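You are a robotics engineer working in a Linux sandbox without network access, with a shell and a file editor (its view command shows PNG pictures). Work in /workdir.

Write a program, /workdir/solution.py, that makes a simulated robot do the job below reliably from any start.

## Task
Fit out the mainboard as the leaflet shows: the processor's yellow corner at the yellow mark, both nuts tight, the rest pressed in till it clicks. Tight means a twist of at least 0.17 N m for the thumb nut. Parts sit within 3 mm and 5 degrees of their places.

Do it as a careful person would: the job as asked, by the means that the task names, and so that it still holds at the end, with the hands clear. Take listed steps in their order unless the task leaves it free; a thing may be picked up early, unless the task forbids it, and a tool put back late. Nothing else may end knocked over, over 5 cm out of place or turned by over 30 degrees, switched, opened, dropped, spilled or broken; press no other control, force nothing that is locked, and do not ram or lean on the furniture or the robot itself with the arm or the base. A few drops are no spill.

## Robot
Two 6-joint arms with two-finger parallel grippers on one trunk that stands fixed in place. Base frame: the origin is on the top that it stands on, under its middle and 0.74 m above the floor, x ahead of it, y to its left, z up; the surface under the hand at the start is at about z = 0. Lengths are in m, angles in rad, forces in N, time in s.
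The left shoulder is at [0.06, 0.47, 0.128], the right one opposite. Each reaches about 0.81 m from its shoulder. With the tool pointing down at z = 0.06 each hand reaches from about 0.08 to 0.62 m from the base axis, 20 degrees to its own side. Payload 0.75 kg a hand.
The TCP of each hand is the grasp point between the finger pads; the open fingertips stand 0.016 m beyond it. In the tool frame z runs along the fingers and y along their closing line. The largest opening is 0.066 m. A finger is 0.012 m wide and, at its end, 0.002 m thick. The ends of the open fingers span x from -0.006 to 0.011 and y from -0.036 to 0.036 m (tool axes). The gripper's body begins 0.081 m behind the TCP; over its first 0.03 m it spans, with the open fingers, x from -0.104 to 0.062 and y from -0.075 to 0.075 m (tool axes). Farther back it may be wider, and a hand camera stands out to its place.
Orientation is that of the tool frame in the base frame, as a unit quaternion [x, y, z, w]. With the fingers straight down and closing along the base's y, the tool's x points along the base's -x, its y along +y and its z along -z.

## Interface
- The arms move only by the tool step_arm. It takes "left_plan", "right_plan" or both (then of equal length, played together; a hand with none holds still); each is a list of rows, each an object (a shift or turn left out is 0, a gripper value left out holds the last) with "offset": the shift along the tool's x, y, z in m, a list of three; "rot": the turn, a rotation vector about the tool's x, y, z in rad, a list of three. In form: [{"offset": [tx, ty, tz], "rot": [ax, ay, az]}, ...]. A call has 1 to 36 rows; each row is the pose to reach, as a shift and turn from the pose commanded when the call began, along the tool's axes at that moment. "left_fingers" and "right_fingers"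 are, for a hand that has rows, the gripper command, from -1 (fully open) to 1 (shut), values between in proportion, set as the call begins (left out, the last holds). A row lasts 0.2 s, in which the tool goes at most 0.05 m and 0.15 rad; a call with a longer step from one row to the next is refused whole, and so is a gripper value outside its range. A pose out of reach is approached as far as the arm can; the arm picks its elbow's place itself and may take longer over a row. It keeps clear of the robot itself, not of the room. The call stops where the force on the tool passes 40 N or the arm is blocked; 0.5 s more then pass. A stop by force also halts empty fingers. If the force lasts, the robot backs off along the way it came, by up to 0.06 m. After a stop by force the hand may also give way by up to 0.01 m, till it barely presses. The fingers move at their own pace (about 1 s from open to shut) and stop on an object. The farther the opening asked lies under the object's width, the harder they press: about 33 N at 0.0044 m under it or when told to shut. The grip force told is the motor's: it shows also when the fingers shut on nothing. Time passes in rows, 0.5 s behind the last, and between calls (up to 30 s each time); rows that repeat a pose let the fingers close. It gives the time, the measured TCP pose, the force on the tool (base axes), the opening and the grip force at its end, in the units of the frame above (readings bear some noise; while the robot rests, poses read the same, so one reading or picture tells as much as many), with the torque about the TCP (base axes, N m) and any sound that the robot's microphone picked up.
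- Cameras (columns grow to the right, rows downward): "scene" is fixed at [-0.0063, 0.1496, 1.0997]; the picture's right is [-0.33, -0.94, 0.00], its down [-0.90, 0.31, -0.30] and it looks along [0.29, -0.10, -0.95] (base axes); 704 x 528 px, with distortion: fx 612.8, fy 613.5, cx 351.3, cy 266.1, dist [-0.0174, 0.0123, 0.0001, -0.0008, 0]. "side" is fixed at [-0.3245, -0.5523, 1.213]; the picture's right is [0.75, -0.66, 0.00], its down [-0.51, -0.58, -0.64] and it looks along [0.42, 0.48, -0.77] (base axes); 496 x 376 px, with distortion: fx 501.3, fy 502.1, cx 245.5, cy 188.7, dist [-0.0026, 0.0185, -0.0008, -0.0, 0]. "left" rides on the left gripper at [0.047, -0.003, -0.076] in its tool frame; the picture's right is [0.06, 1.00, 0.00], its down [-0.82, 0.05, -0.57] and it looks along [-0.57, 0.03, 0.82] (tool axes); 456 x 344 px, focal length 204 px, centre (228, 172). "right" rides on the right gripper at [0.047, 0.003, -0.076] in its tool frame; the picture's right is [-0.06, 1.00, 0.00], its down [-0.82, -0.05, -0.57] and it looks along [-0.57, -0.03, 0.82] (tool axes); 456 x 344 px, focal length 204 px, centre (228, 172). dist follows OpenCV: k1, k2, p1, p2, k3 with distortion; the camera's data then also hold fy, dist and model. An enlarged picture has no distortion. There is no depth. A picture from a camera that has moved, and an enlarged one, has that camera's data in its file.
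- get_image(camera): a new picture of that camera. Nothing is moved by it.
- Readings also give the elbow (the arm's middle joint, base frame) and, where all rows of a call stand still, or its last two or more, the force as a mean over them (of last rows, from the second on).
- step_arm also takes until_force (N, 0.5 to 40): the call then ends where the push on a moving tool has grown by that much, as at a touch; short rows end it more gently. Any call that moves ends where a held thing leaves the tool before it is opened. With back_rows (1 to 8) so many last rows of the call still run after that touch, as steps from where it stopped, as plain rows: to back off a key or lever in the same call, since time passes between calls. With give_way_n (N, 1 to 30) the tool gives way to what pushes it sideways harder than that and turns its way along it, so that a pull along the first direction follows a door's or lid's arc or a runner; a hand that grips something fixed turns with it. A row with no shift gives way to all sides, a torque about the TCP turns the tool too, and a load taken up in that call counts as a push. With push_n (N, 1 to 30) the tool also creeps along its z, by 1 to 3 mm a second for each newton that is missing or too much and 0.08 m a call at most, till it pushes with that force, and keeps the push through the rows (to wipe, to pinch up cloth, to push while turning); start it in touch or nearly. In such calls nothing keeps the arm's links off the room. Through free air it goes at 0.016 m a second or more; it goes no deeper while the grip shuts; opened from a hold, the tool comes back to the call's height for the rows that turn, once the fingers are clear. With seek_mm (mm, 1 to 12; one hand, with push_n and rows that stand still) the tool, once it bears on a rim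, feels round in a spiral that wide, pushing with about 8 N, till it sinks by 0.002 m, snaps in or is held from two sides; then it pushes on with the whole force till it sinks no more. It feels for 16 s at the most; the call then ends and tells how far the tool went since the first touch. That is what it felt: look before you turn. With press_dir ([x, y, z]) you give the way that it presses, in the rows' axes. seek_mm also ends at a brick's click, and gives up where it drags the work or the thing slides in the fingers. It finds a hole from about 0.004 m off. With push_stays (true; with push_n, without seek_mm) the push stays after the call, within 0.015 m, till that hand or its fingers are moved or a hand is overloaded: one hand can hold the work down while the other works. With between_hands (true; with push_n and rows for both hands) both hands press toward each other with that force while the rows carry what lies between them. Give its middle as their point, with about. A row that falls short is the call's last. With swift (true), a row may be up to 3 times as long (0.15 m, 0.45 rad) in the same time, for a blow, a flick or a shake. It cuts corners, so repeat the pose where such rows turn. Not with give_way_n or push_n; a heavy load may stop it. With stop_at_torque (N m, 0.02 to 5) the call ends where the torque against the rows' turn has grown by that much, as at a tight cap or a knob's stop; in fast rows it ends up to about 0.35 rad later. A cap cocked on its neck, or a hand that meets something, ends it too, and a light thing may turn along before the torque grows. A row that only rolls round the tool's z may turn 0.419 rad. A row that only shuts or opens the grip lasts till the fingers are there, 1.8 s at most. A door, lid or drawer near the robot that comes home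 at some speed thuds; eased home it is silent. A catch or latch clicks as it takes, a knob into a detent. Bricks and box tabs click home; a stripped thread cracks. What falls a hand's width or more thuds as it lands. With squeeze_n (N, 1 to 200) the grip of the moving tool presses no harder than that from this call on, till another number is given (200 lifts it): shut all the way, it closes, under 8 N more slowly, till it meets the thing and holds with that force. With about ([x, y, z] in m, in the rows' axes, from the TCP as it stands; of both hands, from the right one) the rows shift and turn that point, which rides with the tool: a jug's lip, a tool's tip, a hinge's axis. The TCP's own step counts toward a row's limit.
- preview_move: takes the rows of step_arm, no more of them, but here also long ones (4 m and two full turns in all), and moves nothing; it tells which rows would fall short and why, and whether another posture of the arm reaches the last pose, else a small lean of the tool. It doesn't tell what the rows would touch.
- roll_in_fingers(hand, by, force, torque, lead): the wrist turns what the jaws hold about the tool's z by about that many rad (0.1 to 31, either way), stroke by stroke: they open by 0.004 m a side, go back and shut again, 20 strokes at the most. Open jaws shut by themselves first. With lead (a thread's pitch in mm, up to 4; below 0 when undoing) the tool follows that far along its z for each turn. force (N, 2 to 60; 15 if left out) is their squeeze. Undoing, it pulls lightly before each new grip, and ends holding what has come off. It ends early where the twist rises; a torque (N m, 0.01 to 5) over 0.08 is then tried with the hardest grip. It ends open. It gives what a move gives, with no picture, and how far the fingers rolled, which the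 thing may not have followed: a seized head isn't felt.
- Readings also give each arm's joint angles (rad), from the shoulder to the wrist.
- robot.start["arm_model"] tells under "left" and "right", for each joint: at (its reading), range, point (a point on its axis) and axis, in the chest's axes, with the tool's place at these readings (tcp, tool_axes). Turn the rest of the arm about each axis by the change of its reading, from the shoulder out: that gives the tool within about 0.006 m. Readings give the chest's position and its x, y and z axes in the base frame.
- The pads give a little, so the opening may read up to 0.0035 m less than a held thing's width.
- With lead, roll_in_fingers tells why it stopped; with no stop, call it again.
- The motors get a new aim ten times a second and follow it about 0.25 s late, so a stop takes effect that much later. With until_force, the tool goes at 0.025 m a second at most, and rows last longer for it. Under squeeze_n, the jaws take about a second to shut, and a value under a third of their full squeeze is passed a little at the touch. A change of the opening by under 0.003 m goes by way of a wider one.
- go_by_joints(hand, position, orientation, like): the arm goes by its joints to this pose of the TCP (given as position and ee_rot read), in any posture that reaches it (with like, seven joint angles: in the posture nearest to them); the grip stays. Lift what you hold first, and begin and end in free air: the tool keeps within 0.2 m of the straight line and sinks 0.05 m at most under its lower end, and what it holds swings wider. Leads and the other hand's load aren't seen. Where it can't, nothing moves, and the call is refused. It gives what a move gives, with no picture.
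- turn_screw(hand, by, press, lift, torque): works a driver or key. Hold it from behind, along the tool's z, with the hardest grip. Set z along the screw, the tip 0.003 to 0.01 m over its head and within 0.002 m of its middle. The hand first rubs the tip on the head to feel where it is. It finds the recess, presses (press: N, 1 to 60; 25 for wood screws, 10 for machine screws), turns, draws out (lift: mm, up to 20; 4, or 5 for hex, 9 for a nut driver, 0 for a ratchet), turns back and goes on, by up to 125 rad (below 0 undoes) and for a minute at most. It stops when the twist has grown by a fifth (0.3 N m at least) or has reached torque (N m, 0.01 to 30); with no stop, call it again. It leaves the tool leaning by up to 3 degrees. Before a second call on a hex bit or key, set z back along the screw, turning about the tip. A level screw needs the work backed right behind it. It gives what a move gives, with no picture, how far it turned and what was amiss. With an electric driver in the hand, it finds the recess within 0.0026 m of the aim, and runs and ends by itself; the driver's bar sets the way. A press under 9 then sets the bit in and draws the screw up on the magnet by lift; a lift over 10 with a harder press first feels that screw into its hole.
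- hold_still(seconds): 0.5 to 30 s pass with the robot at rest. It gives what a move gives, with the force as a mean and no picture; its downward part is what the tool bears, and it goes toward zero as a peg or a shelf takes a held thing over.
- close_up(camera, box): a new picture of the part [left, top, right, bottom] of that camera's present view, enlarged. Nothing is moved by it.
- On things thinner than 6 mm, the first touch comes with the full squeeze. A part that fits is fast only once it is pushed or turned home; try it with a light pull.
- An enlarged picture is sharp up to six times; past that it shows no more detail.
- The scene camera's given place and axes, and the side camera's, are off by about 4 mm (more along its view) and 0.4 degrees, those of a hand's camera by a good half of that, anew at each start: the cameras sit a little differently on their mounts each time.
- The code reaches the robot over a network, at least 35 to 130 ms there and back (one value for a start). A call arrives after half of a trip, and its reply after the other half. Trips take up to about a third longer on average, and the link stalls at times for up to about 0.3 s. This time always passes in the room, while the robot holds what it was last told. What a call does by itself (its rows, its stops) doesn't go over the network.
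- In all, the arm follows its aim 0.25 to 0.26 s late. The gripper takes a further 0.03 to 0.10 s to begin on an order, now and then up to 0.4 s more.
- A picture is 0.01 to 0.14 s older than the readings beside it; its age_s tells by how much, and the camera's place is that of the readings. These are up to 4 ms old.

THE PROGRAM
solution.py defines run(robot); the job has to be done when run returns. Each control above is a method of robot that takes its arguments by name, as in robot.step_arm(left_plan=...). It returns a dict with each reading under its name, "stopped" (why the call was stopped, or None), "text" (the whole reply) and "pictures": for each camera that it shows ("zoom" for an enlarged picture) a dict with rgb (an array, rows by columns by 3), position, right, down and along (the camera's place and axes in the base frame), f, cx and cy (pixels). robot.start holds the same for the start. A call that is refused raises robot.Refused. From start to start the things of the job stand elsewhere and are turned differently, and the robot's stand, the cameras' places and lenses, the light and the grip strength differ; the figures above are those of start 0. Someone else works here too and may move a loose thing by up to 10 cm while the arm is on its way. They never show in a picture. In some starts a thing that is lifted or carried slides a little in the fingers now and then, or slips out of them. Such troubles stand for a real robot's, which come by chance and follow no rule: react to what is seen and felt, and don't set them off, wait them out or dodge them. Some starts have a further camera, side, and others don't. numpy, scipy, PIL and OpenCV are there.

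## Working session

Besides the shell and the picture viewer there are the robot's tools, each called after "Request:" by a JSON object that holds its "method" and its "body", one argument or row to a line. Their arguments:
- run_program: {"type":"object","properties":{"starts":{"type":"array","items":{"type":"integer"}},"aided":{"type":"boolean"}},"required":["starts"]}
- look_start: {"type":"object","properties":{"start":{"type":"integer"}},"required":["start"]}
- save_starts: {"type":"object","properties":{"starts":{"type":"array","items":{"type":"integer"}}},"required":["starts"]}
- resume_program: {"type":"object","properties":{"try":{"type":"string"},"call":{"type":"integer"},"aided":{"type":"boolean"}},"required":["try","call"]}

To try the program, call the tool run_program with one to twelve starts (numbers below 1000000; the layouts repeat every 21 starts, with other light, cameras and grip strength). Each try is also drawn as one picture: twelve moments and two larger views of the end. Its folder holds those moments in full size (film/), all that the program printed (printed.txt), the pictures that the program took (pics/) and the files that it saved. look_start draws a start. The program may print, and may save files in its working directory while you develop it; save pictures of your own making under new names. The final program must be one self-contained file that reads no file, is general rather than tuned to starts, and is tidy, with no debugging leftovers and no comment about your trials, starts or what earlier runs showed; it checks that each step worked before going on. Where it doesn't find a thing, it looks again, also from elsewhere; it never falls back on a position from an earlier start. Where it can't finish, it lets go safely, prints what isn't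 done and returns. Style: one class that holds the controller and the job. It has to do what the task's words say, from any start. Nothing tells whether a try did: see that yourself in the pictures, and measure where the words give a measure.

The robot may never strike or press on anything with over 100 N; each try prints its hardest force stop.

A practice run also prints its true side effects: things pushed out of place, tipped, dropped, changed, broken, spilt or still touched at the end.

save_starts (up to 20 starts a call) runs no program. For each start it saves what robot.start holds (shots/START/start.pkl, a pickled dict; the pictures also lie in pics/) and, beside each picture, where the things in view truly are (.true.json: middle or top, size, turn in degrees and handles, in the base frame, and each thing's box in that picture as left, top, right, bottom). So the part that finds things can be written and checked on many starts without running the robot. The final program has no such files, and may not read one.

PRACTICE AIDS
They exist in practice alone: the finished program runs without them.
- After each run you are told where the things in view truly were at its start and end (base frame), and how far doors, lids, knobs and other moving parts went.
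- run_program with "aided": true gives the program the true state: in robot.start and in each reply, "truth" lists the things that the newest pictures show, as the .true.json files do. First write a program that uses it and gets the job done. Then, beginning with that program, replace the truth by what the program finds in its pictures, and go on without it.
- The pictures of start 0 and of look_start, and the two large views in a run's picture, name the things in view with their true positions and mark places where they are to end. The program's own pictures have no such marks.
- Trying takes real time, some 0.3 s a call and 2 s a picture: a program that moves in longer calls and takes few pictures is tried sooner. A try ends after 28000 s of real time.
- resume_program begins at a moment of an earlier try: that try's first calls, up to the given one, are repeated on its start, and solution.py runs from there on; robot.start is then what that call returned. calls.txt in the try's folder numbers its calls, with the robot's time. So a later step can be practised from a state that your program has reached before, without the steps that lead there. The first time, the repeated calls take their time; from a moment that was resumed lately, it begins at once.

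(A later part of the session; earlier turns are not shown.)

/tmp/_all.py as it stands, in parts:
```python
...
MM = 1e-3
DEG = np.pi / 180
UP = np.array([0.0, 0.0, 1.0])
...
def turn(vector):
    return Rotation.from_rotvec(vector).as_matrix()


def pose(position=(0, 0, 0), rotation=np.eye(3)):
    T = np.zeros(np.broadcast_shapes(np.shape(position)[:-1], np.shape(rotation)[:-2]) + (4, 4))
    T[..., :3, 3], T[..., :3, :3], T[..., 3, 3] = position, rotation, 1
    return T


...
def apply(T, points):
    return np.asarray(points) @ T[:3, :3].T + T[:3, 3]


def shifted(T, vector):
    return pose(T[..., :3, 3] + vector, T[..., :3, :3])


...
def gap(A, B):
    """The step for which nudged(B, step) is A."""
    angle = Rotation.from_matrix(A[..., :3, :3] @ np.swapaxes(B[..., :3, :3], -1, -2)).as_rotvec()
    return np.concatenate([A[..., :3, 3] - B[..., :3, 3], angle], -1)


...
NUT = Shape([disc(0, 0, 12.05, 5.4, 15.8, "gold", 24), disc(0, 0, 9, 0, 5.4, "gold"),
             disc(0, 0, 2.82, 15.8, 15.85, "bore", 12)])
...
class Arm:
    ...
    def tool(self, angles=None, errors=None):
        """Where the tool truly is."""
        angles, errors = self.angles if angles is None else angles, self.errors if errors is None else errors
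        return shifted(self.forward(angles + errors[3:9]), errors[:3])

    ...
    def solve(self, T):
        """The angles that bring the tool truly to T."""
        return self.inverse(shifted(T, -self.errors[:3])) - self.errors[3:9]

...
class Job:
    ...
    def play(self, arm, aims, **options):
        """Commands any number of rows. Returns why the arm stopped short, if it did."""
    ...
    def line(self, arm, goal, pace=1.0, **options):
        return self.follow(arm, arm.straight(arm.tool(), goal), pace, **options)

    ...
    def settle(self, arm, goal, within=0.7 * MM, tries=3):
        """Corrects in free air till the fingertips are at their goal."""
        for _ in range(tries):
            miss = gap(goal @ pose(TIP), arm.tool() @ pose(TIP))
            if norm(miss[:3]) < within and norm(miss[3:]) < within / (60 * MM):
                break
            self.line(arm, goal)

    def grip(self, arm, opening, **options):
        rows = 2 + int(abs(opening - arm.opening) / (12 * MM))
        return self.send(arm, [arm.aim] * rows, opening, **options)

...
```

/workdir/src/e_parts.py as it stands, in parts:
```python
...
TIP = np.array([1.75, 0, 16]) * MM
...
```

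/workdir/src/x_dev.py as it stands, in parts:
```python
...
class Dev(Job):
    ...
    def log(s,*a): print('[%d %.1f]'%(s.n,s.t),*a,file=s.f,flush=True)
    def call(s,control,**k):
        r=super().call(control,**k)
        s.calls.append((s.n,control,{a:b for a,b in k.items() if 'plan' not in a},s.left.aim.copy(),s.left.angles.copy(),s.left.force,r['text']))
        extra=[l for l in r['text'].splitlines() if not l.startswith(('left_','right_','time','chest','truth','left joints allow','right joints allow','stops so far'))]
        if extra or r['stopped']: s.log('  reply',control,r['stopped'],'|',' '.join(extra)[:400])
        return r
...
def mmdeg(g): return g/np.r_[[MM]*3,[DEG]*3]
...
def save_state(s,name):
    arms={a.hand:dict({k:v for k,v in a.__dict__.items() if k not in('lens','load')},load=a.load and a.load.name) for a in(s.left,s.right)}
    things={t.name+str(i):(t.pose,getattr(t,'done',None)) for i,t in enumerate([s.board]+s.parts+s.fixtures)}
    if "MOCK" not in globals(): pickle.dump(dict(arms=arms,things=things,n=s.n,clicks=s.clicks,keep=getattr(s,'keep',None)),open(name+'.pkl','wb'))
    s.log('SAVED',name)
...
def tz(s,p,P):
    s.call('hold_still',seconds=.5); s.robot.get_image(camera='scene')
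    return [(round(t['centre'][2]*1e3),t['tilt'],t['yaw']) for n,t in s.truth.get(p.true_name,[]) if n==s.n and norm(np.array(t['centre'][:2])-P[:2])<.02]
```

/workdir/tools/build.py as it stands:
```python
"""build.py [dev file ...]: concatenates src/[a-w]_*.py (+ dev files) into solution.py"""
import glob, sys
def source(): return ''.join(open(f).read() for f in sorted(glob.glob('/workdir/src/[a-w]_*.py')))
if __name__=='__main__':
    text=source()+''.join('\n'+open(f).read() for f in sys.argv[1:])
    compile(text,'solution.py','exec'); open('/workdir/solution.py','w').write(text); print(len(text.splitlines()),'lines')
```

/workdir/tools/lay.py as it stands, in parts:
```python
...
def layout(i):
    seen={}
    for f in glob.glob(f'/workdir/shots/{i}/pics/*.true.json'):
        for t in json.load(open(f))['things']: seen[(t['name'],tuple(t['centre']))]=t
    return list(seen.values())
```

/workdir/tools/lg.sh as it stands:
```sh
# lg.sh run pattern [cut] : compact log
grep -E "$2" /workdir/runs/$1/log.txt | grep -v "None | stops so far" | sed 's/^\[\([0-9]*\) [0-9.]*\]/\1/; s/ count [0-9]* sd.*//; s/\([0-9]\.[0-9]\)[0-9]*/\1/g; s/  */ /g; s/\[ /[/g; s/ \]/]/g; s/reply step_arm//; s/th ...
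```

Request:
{"method": "resume_program", "body": {
  "try": "029_start7",
  "call": 139,
  "aided": true
}}

```text
start 7: the program ran to its end; ended at 416 s after 100 calls; force stops 0; side effects: none; picture: runs/030_start7/film.png
truly, at the start (base frame, m): mainboard test rig middle [0.33, 0.17, 0.026], turned -90.0 degrees; processor middle [0.303, 0.368, 0.017], turned -126.0 degrees; processor cooler middle [0.137, 0.108, 0.021], turned 42.0 degrees; thumb nut middle [0.383, 0.35, 0.008], turned -132.0 degrees; thumb nut middle [0.293, 0.428, 0.008], turned 119.0 degrees; cooler fan middle [0.497, 0.454, 0.008], turned -167.0 degrees; memory module middle [0.412, -0.016, 0.028], turned -91.0 degrees; memory module middle [0.411, -0.056, 0.028], turned -91.0 degrees; network card middle [0.222, -0.09, 0.006], turned -120.0 degrees; sound card middle [0.461, 0.095, 0.011], turned -80.0 degrees; chip heat sink middle [0.174, 0.339, 0.008], turned 6.0 degrees; boot stick middle [0.41, -0.092, 0.029], turned -91.0 degrees; beeper middle [0.474, 0.179, 0.007], turned -134.0 degrees; card holder middle [0.381, -0.045, 0.008], turned -91.0 degrees; ball top middle [0.33, -0.175, 0.016], turned -90.0 degrees; small orange button middle [0.395, -0.185, 0.015], turned -90.0 degrees
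truly, at the end (base frame, m): mainboard test rig middle [0.33, 0.17, 0.026], turned -90.0 degrees; processor middle [0.352, 0.192, 0.026], turned -90.0 degrees; processor cooler middle [0.351, 0.191, 0.05], turned 90.0 degrees; thumb nut middle [0.383, 0.35, 0.008], turned -132.0 degrees; thumb nut middle [0.395, 0.192, 0.045], turned -33.0 degrees; cooler fan middle [0.497, 0.454, 0.008], turned -167.0 degrees; memory module middle [0.412, -0.016, 0.028], turned -91.0 degrees; memory module middle [0.411, -0.056, 0.028], turned -91.0 degrees; network card middle [0.222, -0.09, 0.006], turned -120.0 degrees; sound card middle [0.463, 0.096, 0.01], turned -80.0 degrees; chip heat sink middle [0.174, 0.339, 0.008], turned 6.0 degrees; boot stick middle [0.41, -0.092, 0.029], turned -91.0 degrees; processor rest middle [0.303, 0.369, 0.007], turned -126.0 degrees; leaflet middle [0.621, 0.126, 0.133], turned -93.0 degrees; card holder middle [0.381, -0.045, 0.008], turned -91.0 degrees; arcade stick case middle [0.33, -0.44, 0.026], turned -90.0 degrees
```

```bash
cd /workdir; ls runs | tail -2; d=$(ls -d runs/030* | head -1); head -12 $d/log.txt | cut -c1-420; bash tools/lg.sh $(basename $d) "rolled" | head -30
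```

```text
029_start7
030_start7
[143 174.4] back [-0.83 -1.25  4.4  -0.18  0.66 16.77] [(47, 0, 114.0)]
[144 180.3]   reply roll_in_fingers None | fingers rolled: 0.593 strokes: 1
[146 181.4] rolled 5.900000000000006 [ -0.62  -1.58   4.7   -0.59   0.04 -16.94] 0.0361 [(47, 0, 82.0)]
[147 184.4] back [-0.39 -0.95  4.8  -0.13  0.51 17.  ]
[148 190.5]   reply roll_in_fingers None | fingers rolled: 0.593 strokes: 1
[150 191.6] rolled 6.099999999999994 [ -0.67  -1.27   4.8   -0.69   0.1  -17.05] 0.0347 [(47, 0, 50.0)]
[151 194.5] back [-1.77 -0.91  4.9  -0.17  0.92 17.  ]
[152 200.6]   reply roll_in_fingers None | fingers rolled: 0.593 strokes: 1
[154 201.7] rolled 6.099999999999994 [ -0.26  -0.86   4.9   -0.64  -0.06 -16.94] 0.0356 [(47, 0, 15.0)]
[155 204.6] back [-0.96 -0.86  5.01 -0.08  0.87 16.77]
[156 210.4]   reply roll_in_fingers None | fingers rolled: 0.593 strokes: 1
[158 211.7] rolled 5.800000000000011 [ -0.33  -0.89   4.99  -0.69   0.1  -17.05] 0.0362 [(46, 0, -19.0)]
144 reply roll_in_fingers None | fingers rolled: 0.5 strokes: 1
146 rolled 5.9 [-0.6 -1.5 4.7 -0.5 0.0 -16.9] 0.0 [(47, 0, 82.0)]
148 reply roll_in_fingers None | fingers rolled: 0.5 strokes: 1
150 rolled 6.0 [-0.6 -1.2 4.8 -0.6 0.1 -17.0] 0.0 [(47, 0, 50.0)]
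152 reply roll_in_fingers None | fingers rolled: 0.5 strokes: 1
154 rolled 6.0 [-0.2 -0.8 4.9 -0.6 -0.0 -16.9] 0.0 [(47, 0, 15.0)]
156 reply roll_in_fingers None | fingers rolled: 0.5 strokes: 1
158 rolled 5.8 [-0.3 -0.8 4.9 -0.6 0.1 -17.0] 0.0 [(46, 0, -19.0)]
160 reply roll_in_fingers None | fingers rolled: 0.5 strokes: 1
162 rolled 6.2 [1.0 -1.3 4.9 -0.4 -0.1 -17.0] 0.0 [(46, 0, -51.0)]
164 reply roll_in_fingers None | fingers rolled: 0.5 strokes: 1
166 rolled 6.0 [0.8 -1.3 5.0 -0.4 -0.0 -17.0] 0.0 [(46, 0, -84.0)]
168 reply roll_in_fingers None | fingers rolled: 0.5 strokes: 1
170 rolled 6.0 [1.0 -1.8 4.4 -0.7 -0. -16.8] 0.0 [(46, 0, -126.0)]
172 reply roll_in_fingers None | fingers rolled: 0.5 strokes: 1
174 rolled 5.7 [0.0 -1.1 4.7 -0.5 0.3 -17.1] 0.0 [(46, 0, -166.0)]
176 reply roll_in_fingers None | fingers rolled: 0.5 strokes: 1
178 rolled 6.1 [0.8 -1.6 4.4 -0.4 0.2 -16.9] 0.0 [(46, 0, 158.0)]
180 reply roll_in_fingers None | fingers rolled: 0.5 strokes: 1
182 rolled 5.8 [0.4 -1.7 4.2 -0.6 0.4 -17.2] 0.0 [(46, 0, 124.0)]
184 reply roll_in_fingers None | fingers rolled: 0.5 strokes: 1
186 rolled 7.2 [1.3 -1.9 4.5 -0.7 0.2 -17.1] 0.0 [(46, 0, 94.0)]
188 reply roll_in_fingers None | fingers rolled: 0.5 strokes: 1
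190 rolled 6.2 [0.4 -1.2 5. -0.7 0.5 -17.1] 0.0 [(46, 0, 52.0)]
192 reply roll_in_fingers None | fingers rolled: 0.5 strokes: 1
194 rolled 6.7 [1.5 -1.6 5. -0.6 0.2 -17.0] 0.0 [(46, 0, 9.0)]
196 reply roll_in_fingers None | fingers rolled: 0.5 strokes: 1
198 rolled 6.0 [1.1 -1.5 4.9 -0.5 0.3 -17.0] 0.0 [(46, 0, -33.0)]
200 reply roll_in_fingers None | fingers rolled: 0.5 strokes: 1
202 rolled 6.1 [2.5 -2.5 5.1 -0.4 -0. -16.9] 0.0 [(46, 0, -78.0)]
```

```bash
cd /workdir; bash tools/lg.sh 030_start7 "rolled [0-9]" | awk '{print $NF,$(NF-1),$(NF-2)}' | tr '\n' ' '; grep -c . runs/030_start7/log.txt; grep reply runs/030_start7/log.txt | tail -3 | cut -c1-200
```

```text
82.0)] 0, [(47, 50.0)] 0, [(47, 15.0)] 0, [(47, -19.0)] 0, [(46, -51.0)] 0, [(46, -84.0)] 0, [(46, -126.0)] 0, [(46, -166.0)] 0, [(46, 158.0)] 0, [(46, 124.0)] 0, [(46, 94.0)] 0, [(46, 52.0)] 0, [(46, 9.0)] 0, [(46, -33.0)] 0, [(46, -78.0)] 0, [(46, -122.0)] 0, [(45, -158.0)] 0, [(45, 169.0)] 0, [(45, 139.0)] 0, [(45, 100.0)] 0, [(45, 64.0)] 0, [(45, 30.0)] 0, [(45, 4.0)] 0, [(45, -33.0)] 0, [(45, 73
[228 391.9]   reply roll_in_fingers None | fingers rolled: 0.593 strokes: 1
[232 402.0]   reply roll_in_fingers None | fingers rolled: 0.593 strokes: 1
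[236 412.2]   reply roll_in_fingers None | fingers rolled: 0.593 strokes: 1
```

```bash
cd /workdir; cat > src/i_nuts.py <<'E'

    # ------------------------------------------------------------ the nuts

    def roll(self, arm, angle, step=0.4, **options):
        """Turns the hand about its own axis by the last joint alone."""
        turns = np.linspace(0, angle, 2 + int(abs(angle) / step))
        return self.play(arm, arm.aim + np.outer(np.r_[turns, angle], np.eye(6)[5]), **options)

    def spin_down(self, arm, seat):
        """Runs the nut down its thread with both fingertips on its top."""
        top = seat[2, 3] + NUT.high[2] + 5 * MM
        for _ in range(8):
            above = pose(np.r_[seat[:2, 3], top + TIP[2] + 4 * MM], seat[:3, :3] @ turn((np.pi, 0, 0)))
            angles = np.r_[arm.solve(above)[:5], -2.75]
            self.line(arm, pose(above[:3, 3], arm.tool()[:3, :3]), 0.3)
            self.roll(arm, angles[5] - arm.angles[5], opening=13 * MM)
            above = arm.tool(angles)
            self.settle(arm, above, 1.0 * MM)
            self.line(arm, shifted(above, -UP * 6 * MM), 0.12, wrench=np.r_[-4 * UP, 0, 0, 0])
            self.log('  on top', mmdeg(gap(arm.tool(), above)), arm.force)
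            self.roll(arm, 5.5)
            top = apply(arm.tool(), TIP)[2]
            self.log('  spun', (arm.tool()[:3, 3] - seat[:3, 3]) / MM, arm.force, tz(self, self.parts[2], seat[:3, 3]))
E
cat > /tmp/x7.py <<'E'
RESUME=('029_start7','touch')
def experiment(s):
    a=s.left; p=a.load; S=s.keep; p.true_name='thumb nut'
    s.grip(a,.03); a.load=None; T0=a.tool()
    s.spin_down(a,S)
    G=pose(np.r_[S[:2,3],S[2,3]+.0158-.004+.016],T0[:3,:3])
    s.line(a,shifted(a.tool(),UP*.008),.3); s.roll(a,a.solve(G)[5]-a.angles[5],opening=.03); s.settle(a,shifted(G,UP*.012)); s.line(a,G,.2); s.settle(a,G)
    s.keep=S,G; save_state(s,'spun')
    for sq in(6,6,6,10,10,14,14,20,20,200,200):
        s.roll(a,a.solve(G)[5]-.27-a.angles[5],opening=.029); s.grip(a,0,squeeze_n=sq); s.log('SQ',sq,a.opening,a.squeeze,tz(s,p,S[:3,3]),'t',s.last.get('left_torque'))
        o=[]
        for k in range(5):
            s.roll(a,.11); o.append((round(s.last['left_torque'][2],2),round((a.aim-a.angles)[5]*1e3)))
        s.log('  ',o,tz(s,p,S[:3,3])); s.grip(a,.029)
E
python3 tools/build.py src/x_dev.py /tmp/x7.py
```

```text
1177 lines
```

Request:
{"method": "resume_program", "body": {
  "try": "029_start7",
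  "call": 139,
  "aided": true
}}

```text
start 7: the program ran to its end; ended at 434 s after 209 calls; force stops 0; side effects: rig cooler is still touched; picture: runs/031_start7/film.png
truly, at the start (base frame, m): mainboard test rig middle [0.33, 0.17, 0.026], turned -90.0 degrees; processor middle [0.303, 0.368, 0.017], turned -126.0 degrees; processor cooler middle [0.137, 0.108, 0.021], turned 42.0 degrees; thumb nut middle [0.383, 0.35, 0.008], turned -132.0 degrees; thumb nut middle [0.293, 0.428, 0.008], turned 119.0 degrees; cooler fan middle [0.497, 0.454, 0.008], turned -167.0 degrees; memory module middle [0.412, -0.016, 0.028], turned -91.0 degrees; memory module middle [0.411, -0.056, 0.028], turned -91.0 degrees; network card middle [0.222, -0.09, 0.006], turned -120.0 degrees; sound card middle [0.461, 0.095, 0.011], turned -80.0 degrees; chip heat sink middle [0.174, 0.339, 0.008], turned 6.0 degrees; boot stick middle [0.41, -0.092, 0.029], turned -91.0 degrees; beeper middle [0.474, 0.179, 0.007], turned -134.0 degrees; card holder middle [0.381, -0.045, 0.008], turned -91.0 degrees; ball top middle [0.33, -0.175, 0.016], turned -90.0 degrees; small orange button middle [0.395, -0.185, 0.015], turned -90.0 degrees
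truly, at the end (base frame, m): mainboard test rig middle [0.33, 0.17, 0.026], turned -90.0 degrees; processor cooler middle [0.351, 0.193, 0.05], turned 90.0 degrees; thumb nut middle [0.383, 0.35, 0.008], turned -132.0 degrees; thumb nut middle [0.395, 0.192, 0.042], turned 92.0 degrees; cooler fan middle [0.497, 0.454, 0.008], turned -167.0 degrees; memory module middle [0.412, -0.016, 0.028], turned -91.0 degrees; memory module middle [0.411, -0.056, 0.028], turned -91.0 degrees; network card middle [0.222, -0.09, 0.006], turned -120.0 degrees; sound card middle [0.463, 0.096, 0.01], turned -80.0 degrees; chip heat sink middle [0.174, 0.339, 0.008], turned 6.0 degrees; boot stick middle [0.41, -0.092, 0.029], turned -91.0 degrees; beeper middle [0.474, 0.179, 0.007], turned -134.0 degrees; processor rest middle [0.303, 0.369, 0.007], turned -126.0 degrees; leaflet middle [0.621, 0.126, 0.133], turned -93.0 degrees; card holder middle [0.381, -0.045, 0.008], turned -91.0 degrees; arcade stick case middle [0.33, -0.44, 0.026], turned -90.0 degrees
```

```bash
cd /workdir; cut -c1-170 runs/031_start7/log.txt | sed 's/  */ /g' | head -60
```

```text
[146 178.8] on top [-0.27 0.04 -4.34 -0.18 -0.26 0.02] [-3. 2.5 11.6]
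[149 183.7] spun [-0.18 -0.38 36.13] [-4.3 3. 9. ] [(46, 0, 159.0)]
[155 193.0] on top [ 0.32 0.72 -4.01 0.1 -0.02 0.01] [-1.7 2.3 10. ]
[158 197.9] spun [-0.81 2.81 35.4 ] [-2.9 4. 8.2] [(45, 0, -121.0)]
[164 207.4] on top [-1.48 0.81 -3.95 -0.04 0.19 0.02] [ 0.7 -0.7 11.5]
[167 212.3] spun [ 1.64 1.34 34.71] [1.2 0. 8.7] [(45, 0, -41.0)]
[172 220.6] on top [-0.68 0.11 -3.78 0.17 0.33 0.01] [-0.5 -0.6 13.6]
[175 225.5] spun [-0.17 -0.37 34.03] [-0.2 -1.3 11.1] [(44, 0, 24.0)]
[180 233.8] on top [-0.17 0.53 -3.8 -0.06 -0.06 0.02] [-2. 2.2 8.6]
[183 238.7] spun [ 0.72 1.74 33.5 ] [-0.8 2.5 6.8] [(44, 0, 124.0)]
[188 247.0] on top [-0.66 -0.57 -4.07 -0.1 0.09 0.02] [-3.4 1.1 10.8]
[191 251.9] spun [ 0.14 0.22 32.84] [-0.2 -0.8 8.5] [(43, 0, -155.0)]
[196 260.2] on top [-0.26 0.63 -3.91 0. 0.03 0.03] [ 0.1 -0.3 12.2]
[199 265.1] spun [-0.08 2.03 32.52] [-3.1 4.1 8.9] [(42, 0, -66.0)]
[205 274.3] on top [ 0.23 0.35 -4.1 0.2 -0.08 -0.13] [-1.5 1.1 9.4]
[208 279.2] spun [ 0.45 -2.23 32.01] [ 2. -1.2 6.8] [(42, 0, 118.0)]
[216 290.4] SAVED spun
[220 294.7] SQ 6 0.0231 4.7 [(42, 0, 118.0)] t None
[227 302.6] [(0.03, 8), (0.1, 5), (0.14, 4), (0.16, 8), (0.39, 21)] [(42, 0, 108.0)]
[232 308.3] SQ 6 0.0236 5.7 [(42, 0, 108.0)] t None
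[239 316.0] [(0.03, 7), (0.02, 0), (0.04, 5), (0.1, 8), (0.3, 9)] [(42, 0, 107.0)]
[244 321.7] SQ 6 0.0236 5.1 [(42, 0, 107.0)] t None
[251 329.4] [(0.08, 4), (0.08, 3), (-0.01, 3), (0.13, 1), (0.24, 10)] [(42, 0, 106.0)]
[256 335.0] SQ 10 0.0234 10.3 [(42, 0, 106.0)] t None
[263 342.8] [(0.11, 5), (0.08, 9), (-0.04, 2), (0.13, 11), (0.15, 7)] [(42, 0, 101.0)]
[268 348.4] SQ 10 0.0233 10.1 [(42, 0, 101.0)] t None
[275 356.0] [(0.13, 6), (0.1, 6), (0.07, 3), (0.07, 4), (0.18, 13)] [(42, 0, 100.0)]
[280 361.6] SQ 14 0.0231 12.6 [(42, 0, 100.0)] t None
[287 369.3] [(0.14, 4), (0.09, 6), (0.07, 3), (0.06, 3), (0.35, 20)] [(42, 0, 100.0)]
[292 374.6] SQ 14 0.0232 11.8 [(42, 0, 100.0)] t None
[299 382.4] [(0.16, 8), (0.1, 4), (0.06, 2), (0.05, 6), (0.33, 13)] [(42, 0, 99.0)]
[304 387.9] SQ 20 0.0229 21.0 [(42, 0, 99.0)] t None
[311 395.0] [(0.23, 15), (0.19, 17), (0.15, 10), (-0.06, 3), (0.37, 14)] [(42, 0, 96.0)]
[316 400.4] SQ 20 0.0227 21.5 [(42, 0, 96.0)] t None
[323 407.6] [(0.32, 21), (0.16, 12), (0.16, 14), (0.08, 8), (0.24, 11)] [(42, 0, 94.0)]
[328 413.0] SQ 200 0.0226 20.9 [(42, 0, 94.0)] t None
[335 420.2] [(0.29, 9), (0.2, 17), (0.16, 9), (0.1, 6), (0.2, 9)] [(42, 0, 93.0)]
[340 425.6] SQ 200 0.0226 21.0 [(42, 0, 93.0)] t None
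[347 433.0] [(0.25, 15), (0.28, 15), (0.17, 5), (0.12, 11), (0.3, 16)] [(42, 0, 92.0)]
```

```bash
cd /workdir; sed -n '1p;139,141p;214,218p' runs/031_start7/calls.txt; for r in runs/02[0-9]*; do echo -n "$(basename $r): "; grep gripped $r/log.txt | awk '{printf "%s ",$5}'; echo; done | grep -v ": $" | sort -t t -k4 | tail -22 | cut -c1-90
cat > /tmp/x7.py <<'E'
RESUME=('031_start7','spun')
def tq(s,n=5):
    o=[]
    for _ in range(n): s.call('hold_still',seconds=.5); o.append(s.last['left_torque'][2])
    return round(np.mean(o),2),round((s.left.aim-s.left.angles)[5]*1e3)
def experiment(s):
    a=s.left; p=s.parts[2]; S,G=s.keep
    s.roll(a,-.2,opening=.029); s.log('free back',tq(s)); s.roll(a,.1); s.log('free fwd',tq(s)); s.roll(a,.1); s.log('free fwd',tq(s))
    for k in range(3):
        s.roll(a,a.solve(G)[5]-.2-a.angles[5],opening=.029); b=a.angles[5]
        r=s.call('roll_in_fingers',hand='left',by=.4,force=30,lead=.7,torque=.3); a.aim=a.aim+np.eye(6)[5]*(a.angles[5]-b); s.log('rolled',tz(s,p,S[:3,3]))
    for dz in(0,0,-.004,-.004,-.007,-.007):
        H=shifted(G,UP*dz); s.line(a,H,.2,opening=.029); s.settle(a,H)
        s.roll(a,-.15); s.grip(a,0,squeeze_n=200); s.log('dz',dz,gap(a.tool(),H)[:3]*1e3,a.opening,a.squeeze,tq(s))
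        o=[]
        for k in range(4):
            s.roll(a,.05); o.append((s.last['left_torque'][2],tq(s)))
        s.log('  ',o,tz(s,p,S[:3,3])); s.grip(a,.029)
E
python3 tools/build.py src/x_dev.py /tmp/x7.py
```

```text
1 5.9 s step_arm
139 169.6 s step_arm
140 170.9 s step_arm
141 172.1 s step_arm
214 288.4 s step_arm
215 289.4 s step_arm
216 290.4 s step_arm
217 291.6 s step_arm
218 293.6 s step_arm
021_start16: 32.7 32.6 32.9 
021_start4: 33.3 33.4 33.4 
022_start12: 25.5 24.3 25.3 
022_start16: 33.2 32.5 33.0 
022_start17: 33.0 32.6 32.8 
022_start4: 33.1 32.9 33.1 
026_start12: 24.9 
026_start16: 33.2 
026_start17: 32.8 
026_start4: 33.1 
027_start12: 24.9 24.8 24.9 
027_start16: 33.3 33.1 
027_start17: 33.4 33.2 32.9 
027_start4: 32.3 33.0 32.9 
028_start12: 18.6 
028_start17: 25.9 
028_start4: 23.2 
028_start7: 21.2 21.2 20.8 
029_start12: 24.8 25.3 25.0 
029_start17: 33.0 33.4 25.9 
029_start4: 33.2 32.5 33.3 
029_start7: 20.9 21.3 20.7 
1181 lines
```

Request:
{"method": "resume_program", "body": {
  "try": "031_start7",
  "call": 216,
  "aided": true
}}

```text
start 7: the program ran to its end; ended at 582 s after 251 calls; force stops 0; side effects: none; picture: runs/032_start7/film.png
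truly, at the start (base frame, m): mainboard test rig middle [0.33, 0.17, 0.026], turned -90.0 degrees; processor middle [0.303, 0.368, 0.017], turned -126.0 degrees; processor cooler middle [0.137, 0.108, 0.021], turned 42.0 degrees; thumb nut middle [0.383, 0.35, 0.008], turned -132.0 degrees; thumb nut middle [0.293, 0.428, 0.008], turned 119.0 degrees; cooler fan middle [0.497, 0.454, 0.008], turned -167.0 degrees; memory module middle [0.412, -0.016, 0.028], turned -91.0 degrees; memory module middle [0.411, -0.056, 0.028], turned -91.0 degrees; network card middle [0.222, -0.09, 0.006], turned -120.0 degrees; sound card middle [0.461, 0.095, 0.011], turned -80.0 degrees; chip heat sink middle [0.174, 0.339, 0.008], turned 6.0 degrees; boot stick middle [0.41, -0.092, 0.029], turned -91.0 degrees; beeper middle [0.474, 0.179, 0.007], turned -134.0 degrees; card holder middle [0.381, -0.045, 0.008], turned -91.0 degrees; ball top middle [0.33, -0.175, 0.016], turned -90.0 degrees; small orange button middle [0.395, -0.185, 0.015], turned -90.0 degrees
truly, at the end (base frame, m): mainboard test rig middle [0.33, 0.17, 0.026], turned -90.0 degrees; processor cooler middle [0.351, 0.193, 0.05], turned 90.0 degrees; thumb nut middle [0.383, 0.35, 0.008], turned -132.0 degrees; thumb nut middle [0.395, 0.192, 0.042], turned 99.0 degrees; cooler fan middle [0.497, 0.454, 0.008], turned -167.0 degrees; memory module middle [0.412, -0.016, 0.028], turned -91.0 degrees; memory module middle [0.411, -0.056, 0.028], turned -91.0 degrees; network card middle [0.222, -0.09, 0.006], turned -120.0 degrees; sound card middle [0.463, 0.096, 0.01], turned -81.0 degrees; chip heat sink middle [0.174, 0.339, 0.008], turned 6.0 degrees; boot stick middle [0.41, -0.092, 0.029], turned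 -91.0 degrees; beeper middle [0.474, 0.179, 0.007], turned -134.0 degrees; processor rest middle [0.303, 0.369, 0.007], turned -126.0 degrees; leaflet middle [0.621, 0.126, 0.133], turned -93.0 degrees; card holder middle [0.381, -0.045, 0.008], turned -91.0 degrees; arcade stick case middle [0.33, -0.44, 0.026], turned -90.0 degrees
```

```bash
cd /workdir; cut -c1-300 runs/032_start7/log.txt | sed 's/  */ /g; s/np.float64//g' | head -40
```

```text
[222 297.2] free back ((-0.07), -4)
[228 303.8] free fwd ((0.03), 8)
[234 310.4] free fwd ((0.06), 6)
[236 317.8] reply roll_in_fingers None | fingers rolled: 0.401 strokes: 1
[238 318.8] rolled [(42, 0, 102.0)]
[240 326.7] reply roll_in_fingers None | fingers rolled: 0.401 strokes: 1
[242 327.7] rolled [(42, 0, 102.0)]
[244 335.9] reply roll_in_fingers None | fingers rolled: 0.401 strokes: 1
[246 337.0] rolled [(42, 0, 101.0)]
[257 351.2] dz 0 [-0.42 -0.34 0.83] 0.0229 20.9 ((-0.1), -31)
[283 378.7] [(0.18, ((0.12), -20)), (0.08, ((0.09), -19)), (0.1, ((0.12), -18)), (0.14, ((0.08), -16))] [(42, 0, 101.0)]
[294 391.6] dz 0 [ 0.28 -0.03 0.32] 0.023 20.9 ((-0.03), -29)
[320 419.3] [(0.19, ((0.09), -25)), (0.13, ((0.13), -17)), (0.11, ((0.04), -28)), (0.1, ((0.02), -25))] [(42, 0, 100.0)]
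[331 432.2] dz -0.004 [-0.28 -0.23 -0.46] 0.023 21.3 ((-0.09), -34)
[357 459.9] [(0.18, ((0.08), -28)), (0.12, ((0.12), -19)), (0.12, ((0.01), -23)), (0.08, ((0.07), -21))] [(42, 0, 100.0)]
[367 472.2] dz -0.004 [-0.28 -0.35 -0.23] 0.023 21.8 ((-0.06), -33)
[393 499.8] [(0.19, ((0.12), -24)), (0.15, ((0.12), -20)), (0.12, ((0.11), -17)), (0.02, ((-0.0), -29))] [(42, 0, 100.0)]
[404 512.8] dz -0.007 [ 0.54 0.08 -0.54] 0.023 21.2 ((-0.06), -38)
[430 540.3] [(0.23, ((0.13), -19)), (0.11, ((0.1), -21)), (0.19, ((0.1), -23)), (-0.03, ((-0.0), -30))] [(42, 0, 100.0)]
[440 552.9] dz -0.007 [ 0.52 -0.1 0.22] 0.023 21.3 ((-0.06), -26)
[466 580.6] [(0.15, ((0.11), -22)), (0.14, ((0.1), -18)), (0.14, ((0.09), -20)), (0.09, ((0.07), -23))] [(42, 0, 99.0)]
```

```bash
cd /workdir
cat > /tmp/x7.py <<'E'
RESUME=('029_start4','touch')
def experiment(s):
    a=s.left; p=a.load; S=s.keep; p.true_name='thumb nut'
    s.grip(a,.03); a.load=None; T0=a.tool()
    s.spin_down(a,S)
    G=pose(np.r_[S[:2,3],S[2,3]+.0158-.005+.016],T0[:3,:3])
    s.line(a,shifted(a.tool(),UP*.008),.3); s.roll(a,a.solve(G)[5]-a.angles[5],opening=.03); s.settle(a,shifted(G,UP*.012)); s.line(a,G,.2); s.settle(a,G)
    s.keep=S,G; save_state(s,'spun')
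    for tau,step in((.05,.02),(.08,.02),(.11,.02),(.14,.02),(.17,.02),(.17,.04),(.2,.04),(.23,.04),(.26,.06),(.3,.1),(.35,.2),(.4,.35),(1,.35),(1,.35),(1,.35)):
        s.roll(a,a.solve(G)[5]-.2-a.angles[5],opening=.029); s.grip(a,0,squeeze_n=200); b=a.angles[5]
        st=s.roll(a,.38,step,stop_at_torque=tau); t=s.last['left_torque'][2]
        s.log('TAU',tau,step,st,'rolled %.0f'%((a.angles[5]-b)/DEG),t,tz(s,p,S[:3,3])); s.grip(a,.029); s.settle(a,pose(G[:3,3],a.tool()[:3,:3]),.001)
E
python3 tools/build.py src/x_dev.py /tmp/x7.py
```

```text
1175 lines
```

Request:
{"method": "resume_program", "body": {
  "try": "029_start4",
  "call": 128,
  "aided": true
}}

```text
start 4: the program ran to its end; ended at 412 s after 177 calls; force stops 0; side effects: none; picture: runs/033_start4/film.png
truly, at the start (base frame, m): mainboard test rig middle [0.269, 0.185, 0.026], turned -89.0 degrees; processor middle [0.285, 0.343, 0.017], turned -80.0 degrees; processor cooler middle [0.297, 0.481, 0.021], turned -97.0 degrees; thumb nut middle [0.473, 0.323, 0.008], turned -121.0 degrees; thumb nut middle [0.434, 0.432, 0.008], turned 133.0 degrees; cooler fan middle [0.525, 0.468, 0.008], turned 151.0 degrees; memory module middle [0.388, 0.02, 0.028], turned -96.0 degrees; memory module middle [0.384, -0.02, 0.028], turned -96.0 degrees; network card middle [0.296, 0.0, 0.038], turned -96.0 degrees; sound card middle [0.393, -0.106, 0.006], turned -180.0 degrees; chip heat sink middle [0.419, 0.348, 0.008], turned 28.0 degrees; boot stick middle [0.38, -0.055, 0.029], turned -96.0 degrees; beeper middle [0.072, 0.245, 0.007], turned 167.0 degrees; card holder middle [0.355, -0.007, 0.008], turned -96.0 degrees; ball top middle [0.334, -0.145, 0.016], turned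 -96.0 degrees; small orange button middle [0.395, -0.185, 0.015], turned -90.0 degrees
truly, at the end (base frame, m): mainboard test rig middle [0.269, 0.185, 0.026], turned -89.0 degrees; processor middle [0.291, 0.207, 0.026], turned -89.0 degrees; processor cooler middle [0.289, 0.209, 0.05], turned -89.0 degrees; thumb nut middle [0.473, 0.323, 0.008], turned -121.0 degrees; thumb nut middle [0.333, 0.209, 0.042], turned 64.0 degrees; cooler fan middle [0.525, 0.468, 0.008], turned 151.0 degrees; memory module middle [0.388, 0.02, 0.028], turned -96.0 degrees; memory module middle [0.384, -0.02, 0.028], turned -96.0 degrees; network card middle [0.296, 0.0, 0.038], turned -96.0 degrees; sound card middle [0.393, -0.106, 0.006], turned -180.0 degrees; chip heat sink middle [0.419, 0.348, 0.008], turned 28.0 degrees; boot stick middle [0.38, -0.055, 0.029], turned -96.0 degrees; beeper middle [0.072, 0.245, 0.007], turned 167.0 degrees; processor rest middle [0.284, 0.343, 0.007], turned -80.0 degrees; card holder middle [0.355, -0.007, 0.008], turned -96.0 degrees; leaflet middle [0.621, 0.085, 0.133], turned -87.0 degrees
```

```bash
cd /workdir; grep -E "spun|TAU|Error|heard" runs/033_start4/log.txt | cut -c1-200 | sed 's/  */ /g; s/np.float64//g' | head -40; grep -m1 reply runs/033_start4/log.txt | cut -c1-300
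```

```text
[137 187.8] spun [-0.12 -0.27 36.22] [ 0.2 1.1 12.1] [(46, 0, 161.0)]
[145 201.3] spun [-0.62 0.04 35.62] [-2.7 2.5 12. ] [(45, 0, -153.0)]
[154 215.8] spun [ 0.4 -0.96 35.14] [-2.1 0.1 11.1] [(45, 0, -107.0)]
[162 229.2] spun [-0.21 -0.16 34.33] [-1.5 1.1 10. ] [(44, 0, -60.0)]
[170 242.6] spun [ 0.79 -0.05 33.53] [ 0.5 -1.7 10.1] [(43, 0, -8.0)]
[178 256.0] spun [-0.42 0.05 32.83] [-0.9 -0.1 10.8] [(43, 0, 39.0)]
[186 269.5] spun [ 0.57 -0.55 32.22] [-0.7 1.5 9.4] [(42, 0, 100.0)]
[193 281.9] spun [ 1.91 2.65 32.13] [-1.6 1.8 11. ] [(42, 0, 84.0)]
[200 291.6] SAVED spun
[205 296.9] TAU 0.05 0.02 stopped in row 4 (left hand): the torque grew by the amount asked; the commanded pose is now the measured one rolled 1 -0.09 [(42, 0, 83.0)]
[211 303.6] TAU 0.08 0.02 stopped in row 4 (left hand): the torque grew by the amount asked; the commanded pose is now the measured one rolled 1 -0.05 [(42, 0, 82.0)]
[220 313.9] TAU 0.11 0.02 stopped in row 4 (left hand): the torque grew by the amount asked; the commanded pose is now the measured one rolled 2 0.07 [(42, 0, 81.0)]
[229 323.8] TAU 0.14 0.02 stopped in row 5 (left hand): the torque grew by the amount asked; the commanded pose is now the measured one rolled 1 -0.08 [(42, 0, 80.0)]
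[237 332.9] TAU 0.17 0.02 stopped in row 5 (left hand): the torque grew by the amount asked; the commanded pose is now the measured one rolled 2 -0.19 [(42, 0, 80.0)]
[246 342.7] TAU 0.17 0.04 stopped in row 4 (left hand): the torque grew by the amount asked; the commanded pose is now the measured one rolled 3 -0.27 [(42, 0, 79.0)]
[252 350.0] TAU 0.2 0.04 stopped in row 5 (left hand): the torque grew by the amount asked; the commanded pose is now the measured one rolled 5 -0.02 [(42, 0, 78.0)]
[258 357.3] TAU 0.23 0.04 stopped in row 5 (left hand): the torque grew by the amount asked; the commanded pose is now the measured one rolled 6 -0.03 [(42, 0, 76.0)]
[264 364.8] TAU 0.26 0.06 stopped in row 6 (left hand): the torque grew by the amount asked; the commanded pose is now the measured one rolled 11 -0.14 [(42, 0, 73.0)]
[270 372.1] TAU 0.3 0.1 stopped in row 5 (left hand): the torque grew by the amount asked; the commanded pose is now the measured one rolled 15 -0.19 [(42, 0, 70.0)]
[276 379.2] TAU 0.35 0.2 stopped in row 4 (left hand): the torque grew by the amount asked; the commanded pose is now the measured one rolled 20 0.03 [(42, 0, 67.0)]
[283 387.0] TAU 0.4 0.35 None rolled 20 0.4 [(42, 0, 66.0)]
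[291 395.8] TAU 1 0.35 None rolled 20 0.39 [(42, 0, 65.0)]
[297 402.5] TAU 1 0.35 None rolled 21 0.4 [(42, 0, 64.0)]
[304 410.3] TAU 1 0.35 None rolled 21 0.35 [(42, 0, 64.0)]
[203 295.8]   reply step_arm stopped in row 4 (left hand): the torque grew by the amount asked; the commanded pose is now the measured one | stopped in row 4 (left hand): the torque grew by the amount asked; the commanded pose is now the measured one
```

```bash
cd /workdir; cat tools/lay.py; python3 - <<'E'
import sys; sys.path.insert(0,'/workdir/tools'); from lay import layout
import numpy as np
for i in range(20):
    L=layout(i); g=lambda n:[t for t in L if t['name']==n]
    r=g('mainboard test rig')[0]; st=g('boot stick')[0]; o='%2d rig %.2f %.2f %4d | stick %.2f %.2f %d |'%(i,*r['centre'][:2],r['yaw'],*st['centre'][:2],st['yaw'])
    for n in('network card','sound card'):
        for t in g(n):
            c=np.array(t['centre']); o+=' %s %.3f %.3f z%2d yaw%5d t%3d L%.2f R%.2f |'%(n[0],c[0],c[1],c[2]*1e3,t['yaw'],t['tilt'],np.hypot(c[0]-.06,c[1]-.47),np.hypot(c[0]-.06,c[1]+.47))
    print(o)
E
```

```text
import json, numpy as np, glob
def layout(i):
    seen={}
    for f in glob.glob(f'/workdir/shots/{i}/pics/*.true.json'):
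        for t in json.load(open(f))['things']: seen[(t['name'],tuple(t['centre']))]=t
    return list(seen.values())
 0 rig 0.29 0.18  -88 | stick 0.36 -0.10 -98 | n 0.110 -0.067 z 6 yaw   -9 t 90 L0.54 R0.41 | s 0.336 0.050 z10 yaw  -10 t 79 L0.50 R0.59 |
 1 rig 0.33 0.17  -90 | stick 0.38 -0.09 -105 | n 0.142 0.024 z 6 yaw -178 t 90 L0.45 R0.50 | s 0.168 0.132 z 6 yaw -122 t 90 L0.35 R0.61 |
 2 rig 0.37 0.17  -87 | stick 0.39 -0.12 -92 | n 0.188 0.104 z 6 yaw   86 t 90 L0.39 R0.59 | s 0.167 -0.033 z 6 yaw   89 t 90 L0.51 R0.45 |
 3 rig 0.33 0.17  -90 | stick 0.41 -0.08 -88 | n 0.167 0.196 z 6 yaw  171 t 90 L0.29 R0.67 | s 0.152 0.030 z 6 yaw   33 t 90 L0.45 R0.51 |
 4 rig 0.27 0.18  -89 | stick 0.38 -0.06 -96 | n 0.296 0.000 z38 yaw  -96 t  0 L0.53 R0.53 | s 0.393 -0.106 z 6 yaw -180 t 90 L0.67 R0.49 |
 5 rig 0.37 0.17  -77 | stick 0.39 -0.10 -80 | n 0.188 -0.090 z 6 yaw   28 t 90 L0.57 R0.40 | s 0.149 -0.028 z 6 yaw   20 t 90 L0.51 R0.45 |
 6 rig 0.16 0.16   81 | stick 0.38 -0.11 -90 | n 0.175 -0.074 z 6 yaw  110 t 90 L0.56 R0.41 | s 0.373 0.135 z 6 yaw   79 t 90 L0.46 R0.68 |
 7 rig 0.33 0.17  -90 | stick 0.41 -0.09 -91 | n 0.222 -0.090 z 6 yaw -120 t 90 L0.58 R0.41 | s 0.461 0.095 z11 yaw  -80 t 89 L0.55 R0.69 |
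 8 rig 0.39 0.16 -103 | stick 0.37 -0.08 -90 | n 0.164 0.018 z 6 yaw  -41 t 90 L0.46 R0.50 | s 0.479 -0.049 z12 yaw   98 t105 L0.67 R0.59 |
 9 rig 0.18 0.21  -77 | stick 0.32 -0.03 -84 | n 0.125 0.045 z15 yaw  -55 t102 L0.43 R0.52 | s 0.147 -0.062 z16 yaw    3 t 90 L0.54 R0.42 |
10 rig 0.30 0.17  -78 | stick 0.38 -0.10 -85 | n 0.486 -0.117 z14 yaw -144 t 66 L0.73 R0.55 | s 0.161 -0.038 z 6 yaw  -35 t 90 L0.52 R0.44 |
11 rig 0.35 0.17   98 | stick 0.40 -0.07 -84 | n 0.166 -0.024 z 6 yaw  -10 t 90 L0.51 R0.46 | s 0.243 -0.123 z 6 yaw  -46 t 90 L0.62 R0.39 |
12 rig 0.35 0.14    2 | stick 0.38 -0.09 -88 | n 0.197 0.183 z 6 yaw  -90 t 90 L0.32 R0.67 | s 0.249 -0.047 z38 yaw  -88 t  0 L0.55 R0.46 |
13 rig 0.34 0.17  -85 | stick 0.37 -0.07 -87 | n 0.156 -0.060 z 6 yaw  -55 t 90 L0.54 R0.42 | s 0.238 -0.140 z 6 yaw   13 t 90 L0.64 R0.37 |
14 rig 0.23 0.16  -90 | stick 0.43 -0.07 -94 | n 0.479 0.171 z 6 yaw  108 t 90 L0.51 R0.77 | s 0.160 -0.082 z 6 yaw   65 t 90 L0.56 R0.40 |
15 rig 0.24 0.17 -178 | stick 0.34 -0.07 -89 | n 0.422 0.159 z 6 yaw    2 t 90 L0.48 R0.73 | s 0.183 -0.001 z15 yaw  -95 t111 L0.49 R0.48 |
16 rig 0.26 0.17  173 | stick 0.37 -0.12 -96 | n 0.284 -0.064 z38 yaw  -96 t  0 L0.58 R0.46 | s 0.188 -0.043 z 6 yaw -130 t 90 L0.53 R0.45 |
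17 rig 0.25 0.23 -172 | stick 0.40 -0.06 -93 | n 0.168 0.008 z 6 yaw   47 t 90 L0.47 R0.49 | s 0.276 -0.009 z38 yaw  -93 t  0 L0.53 R0.51 |
18 rig 0.35 0.17  -95 | stick 0.40 -0.10 -84 | n 0.141 -0.006 z 6 yaw   24 t 90 L0.48 R0.47 | s 0.233 -0.151 z 6 yaw   -6 t 90 L0.64 R0.36 |
19 rig 0.35 0.19  -95 | stick 0.36 -0.09 -88 | n 0.123 0.208 z 6 yaw  -74 t 90 L0.27 R0.68 | s 0.238 -0.135 z15 yaw    4 t104 L0.63 R0.38 |
```

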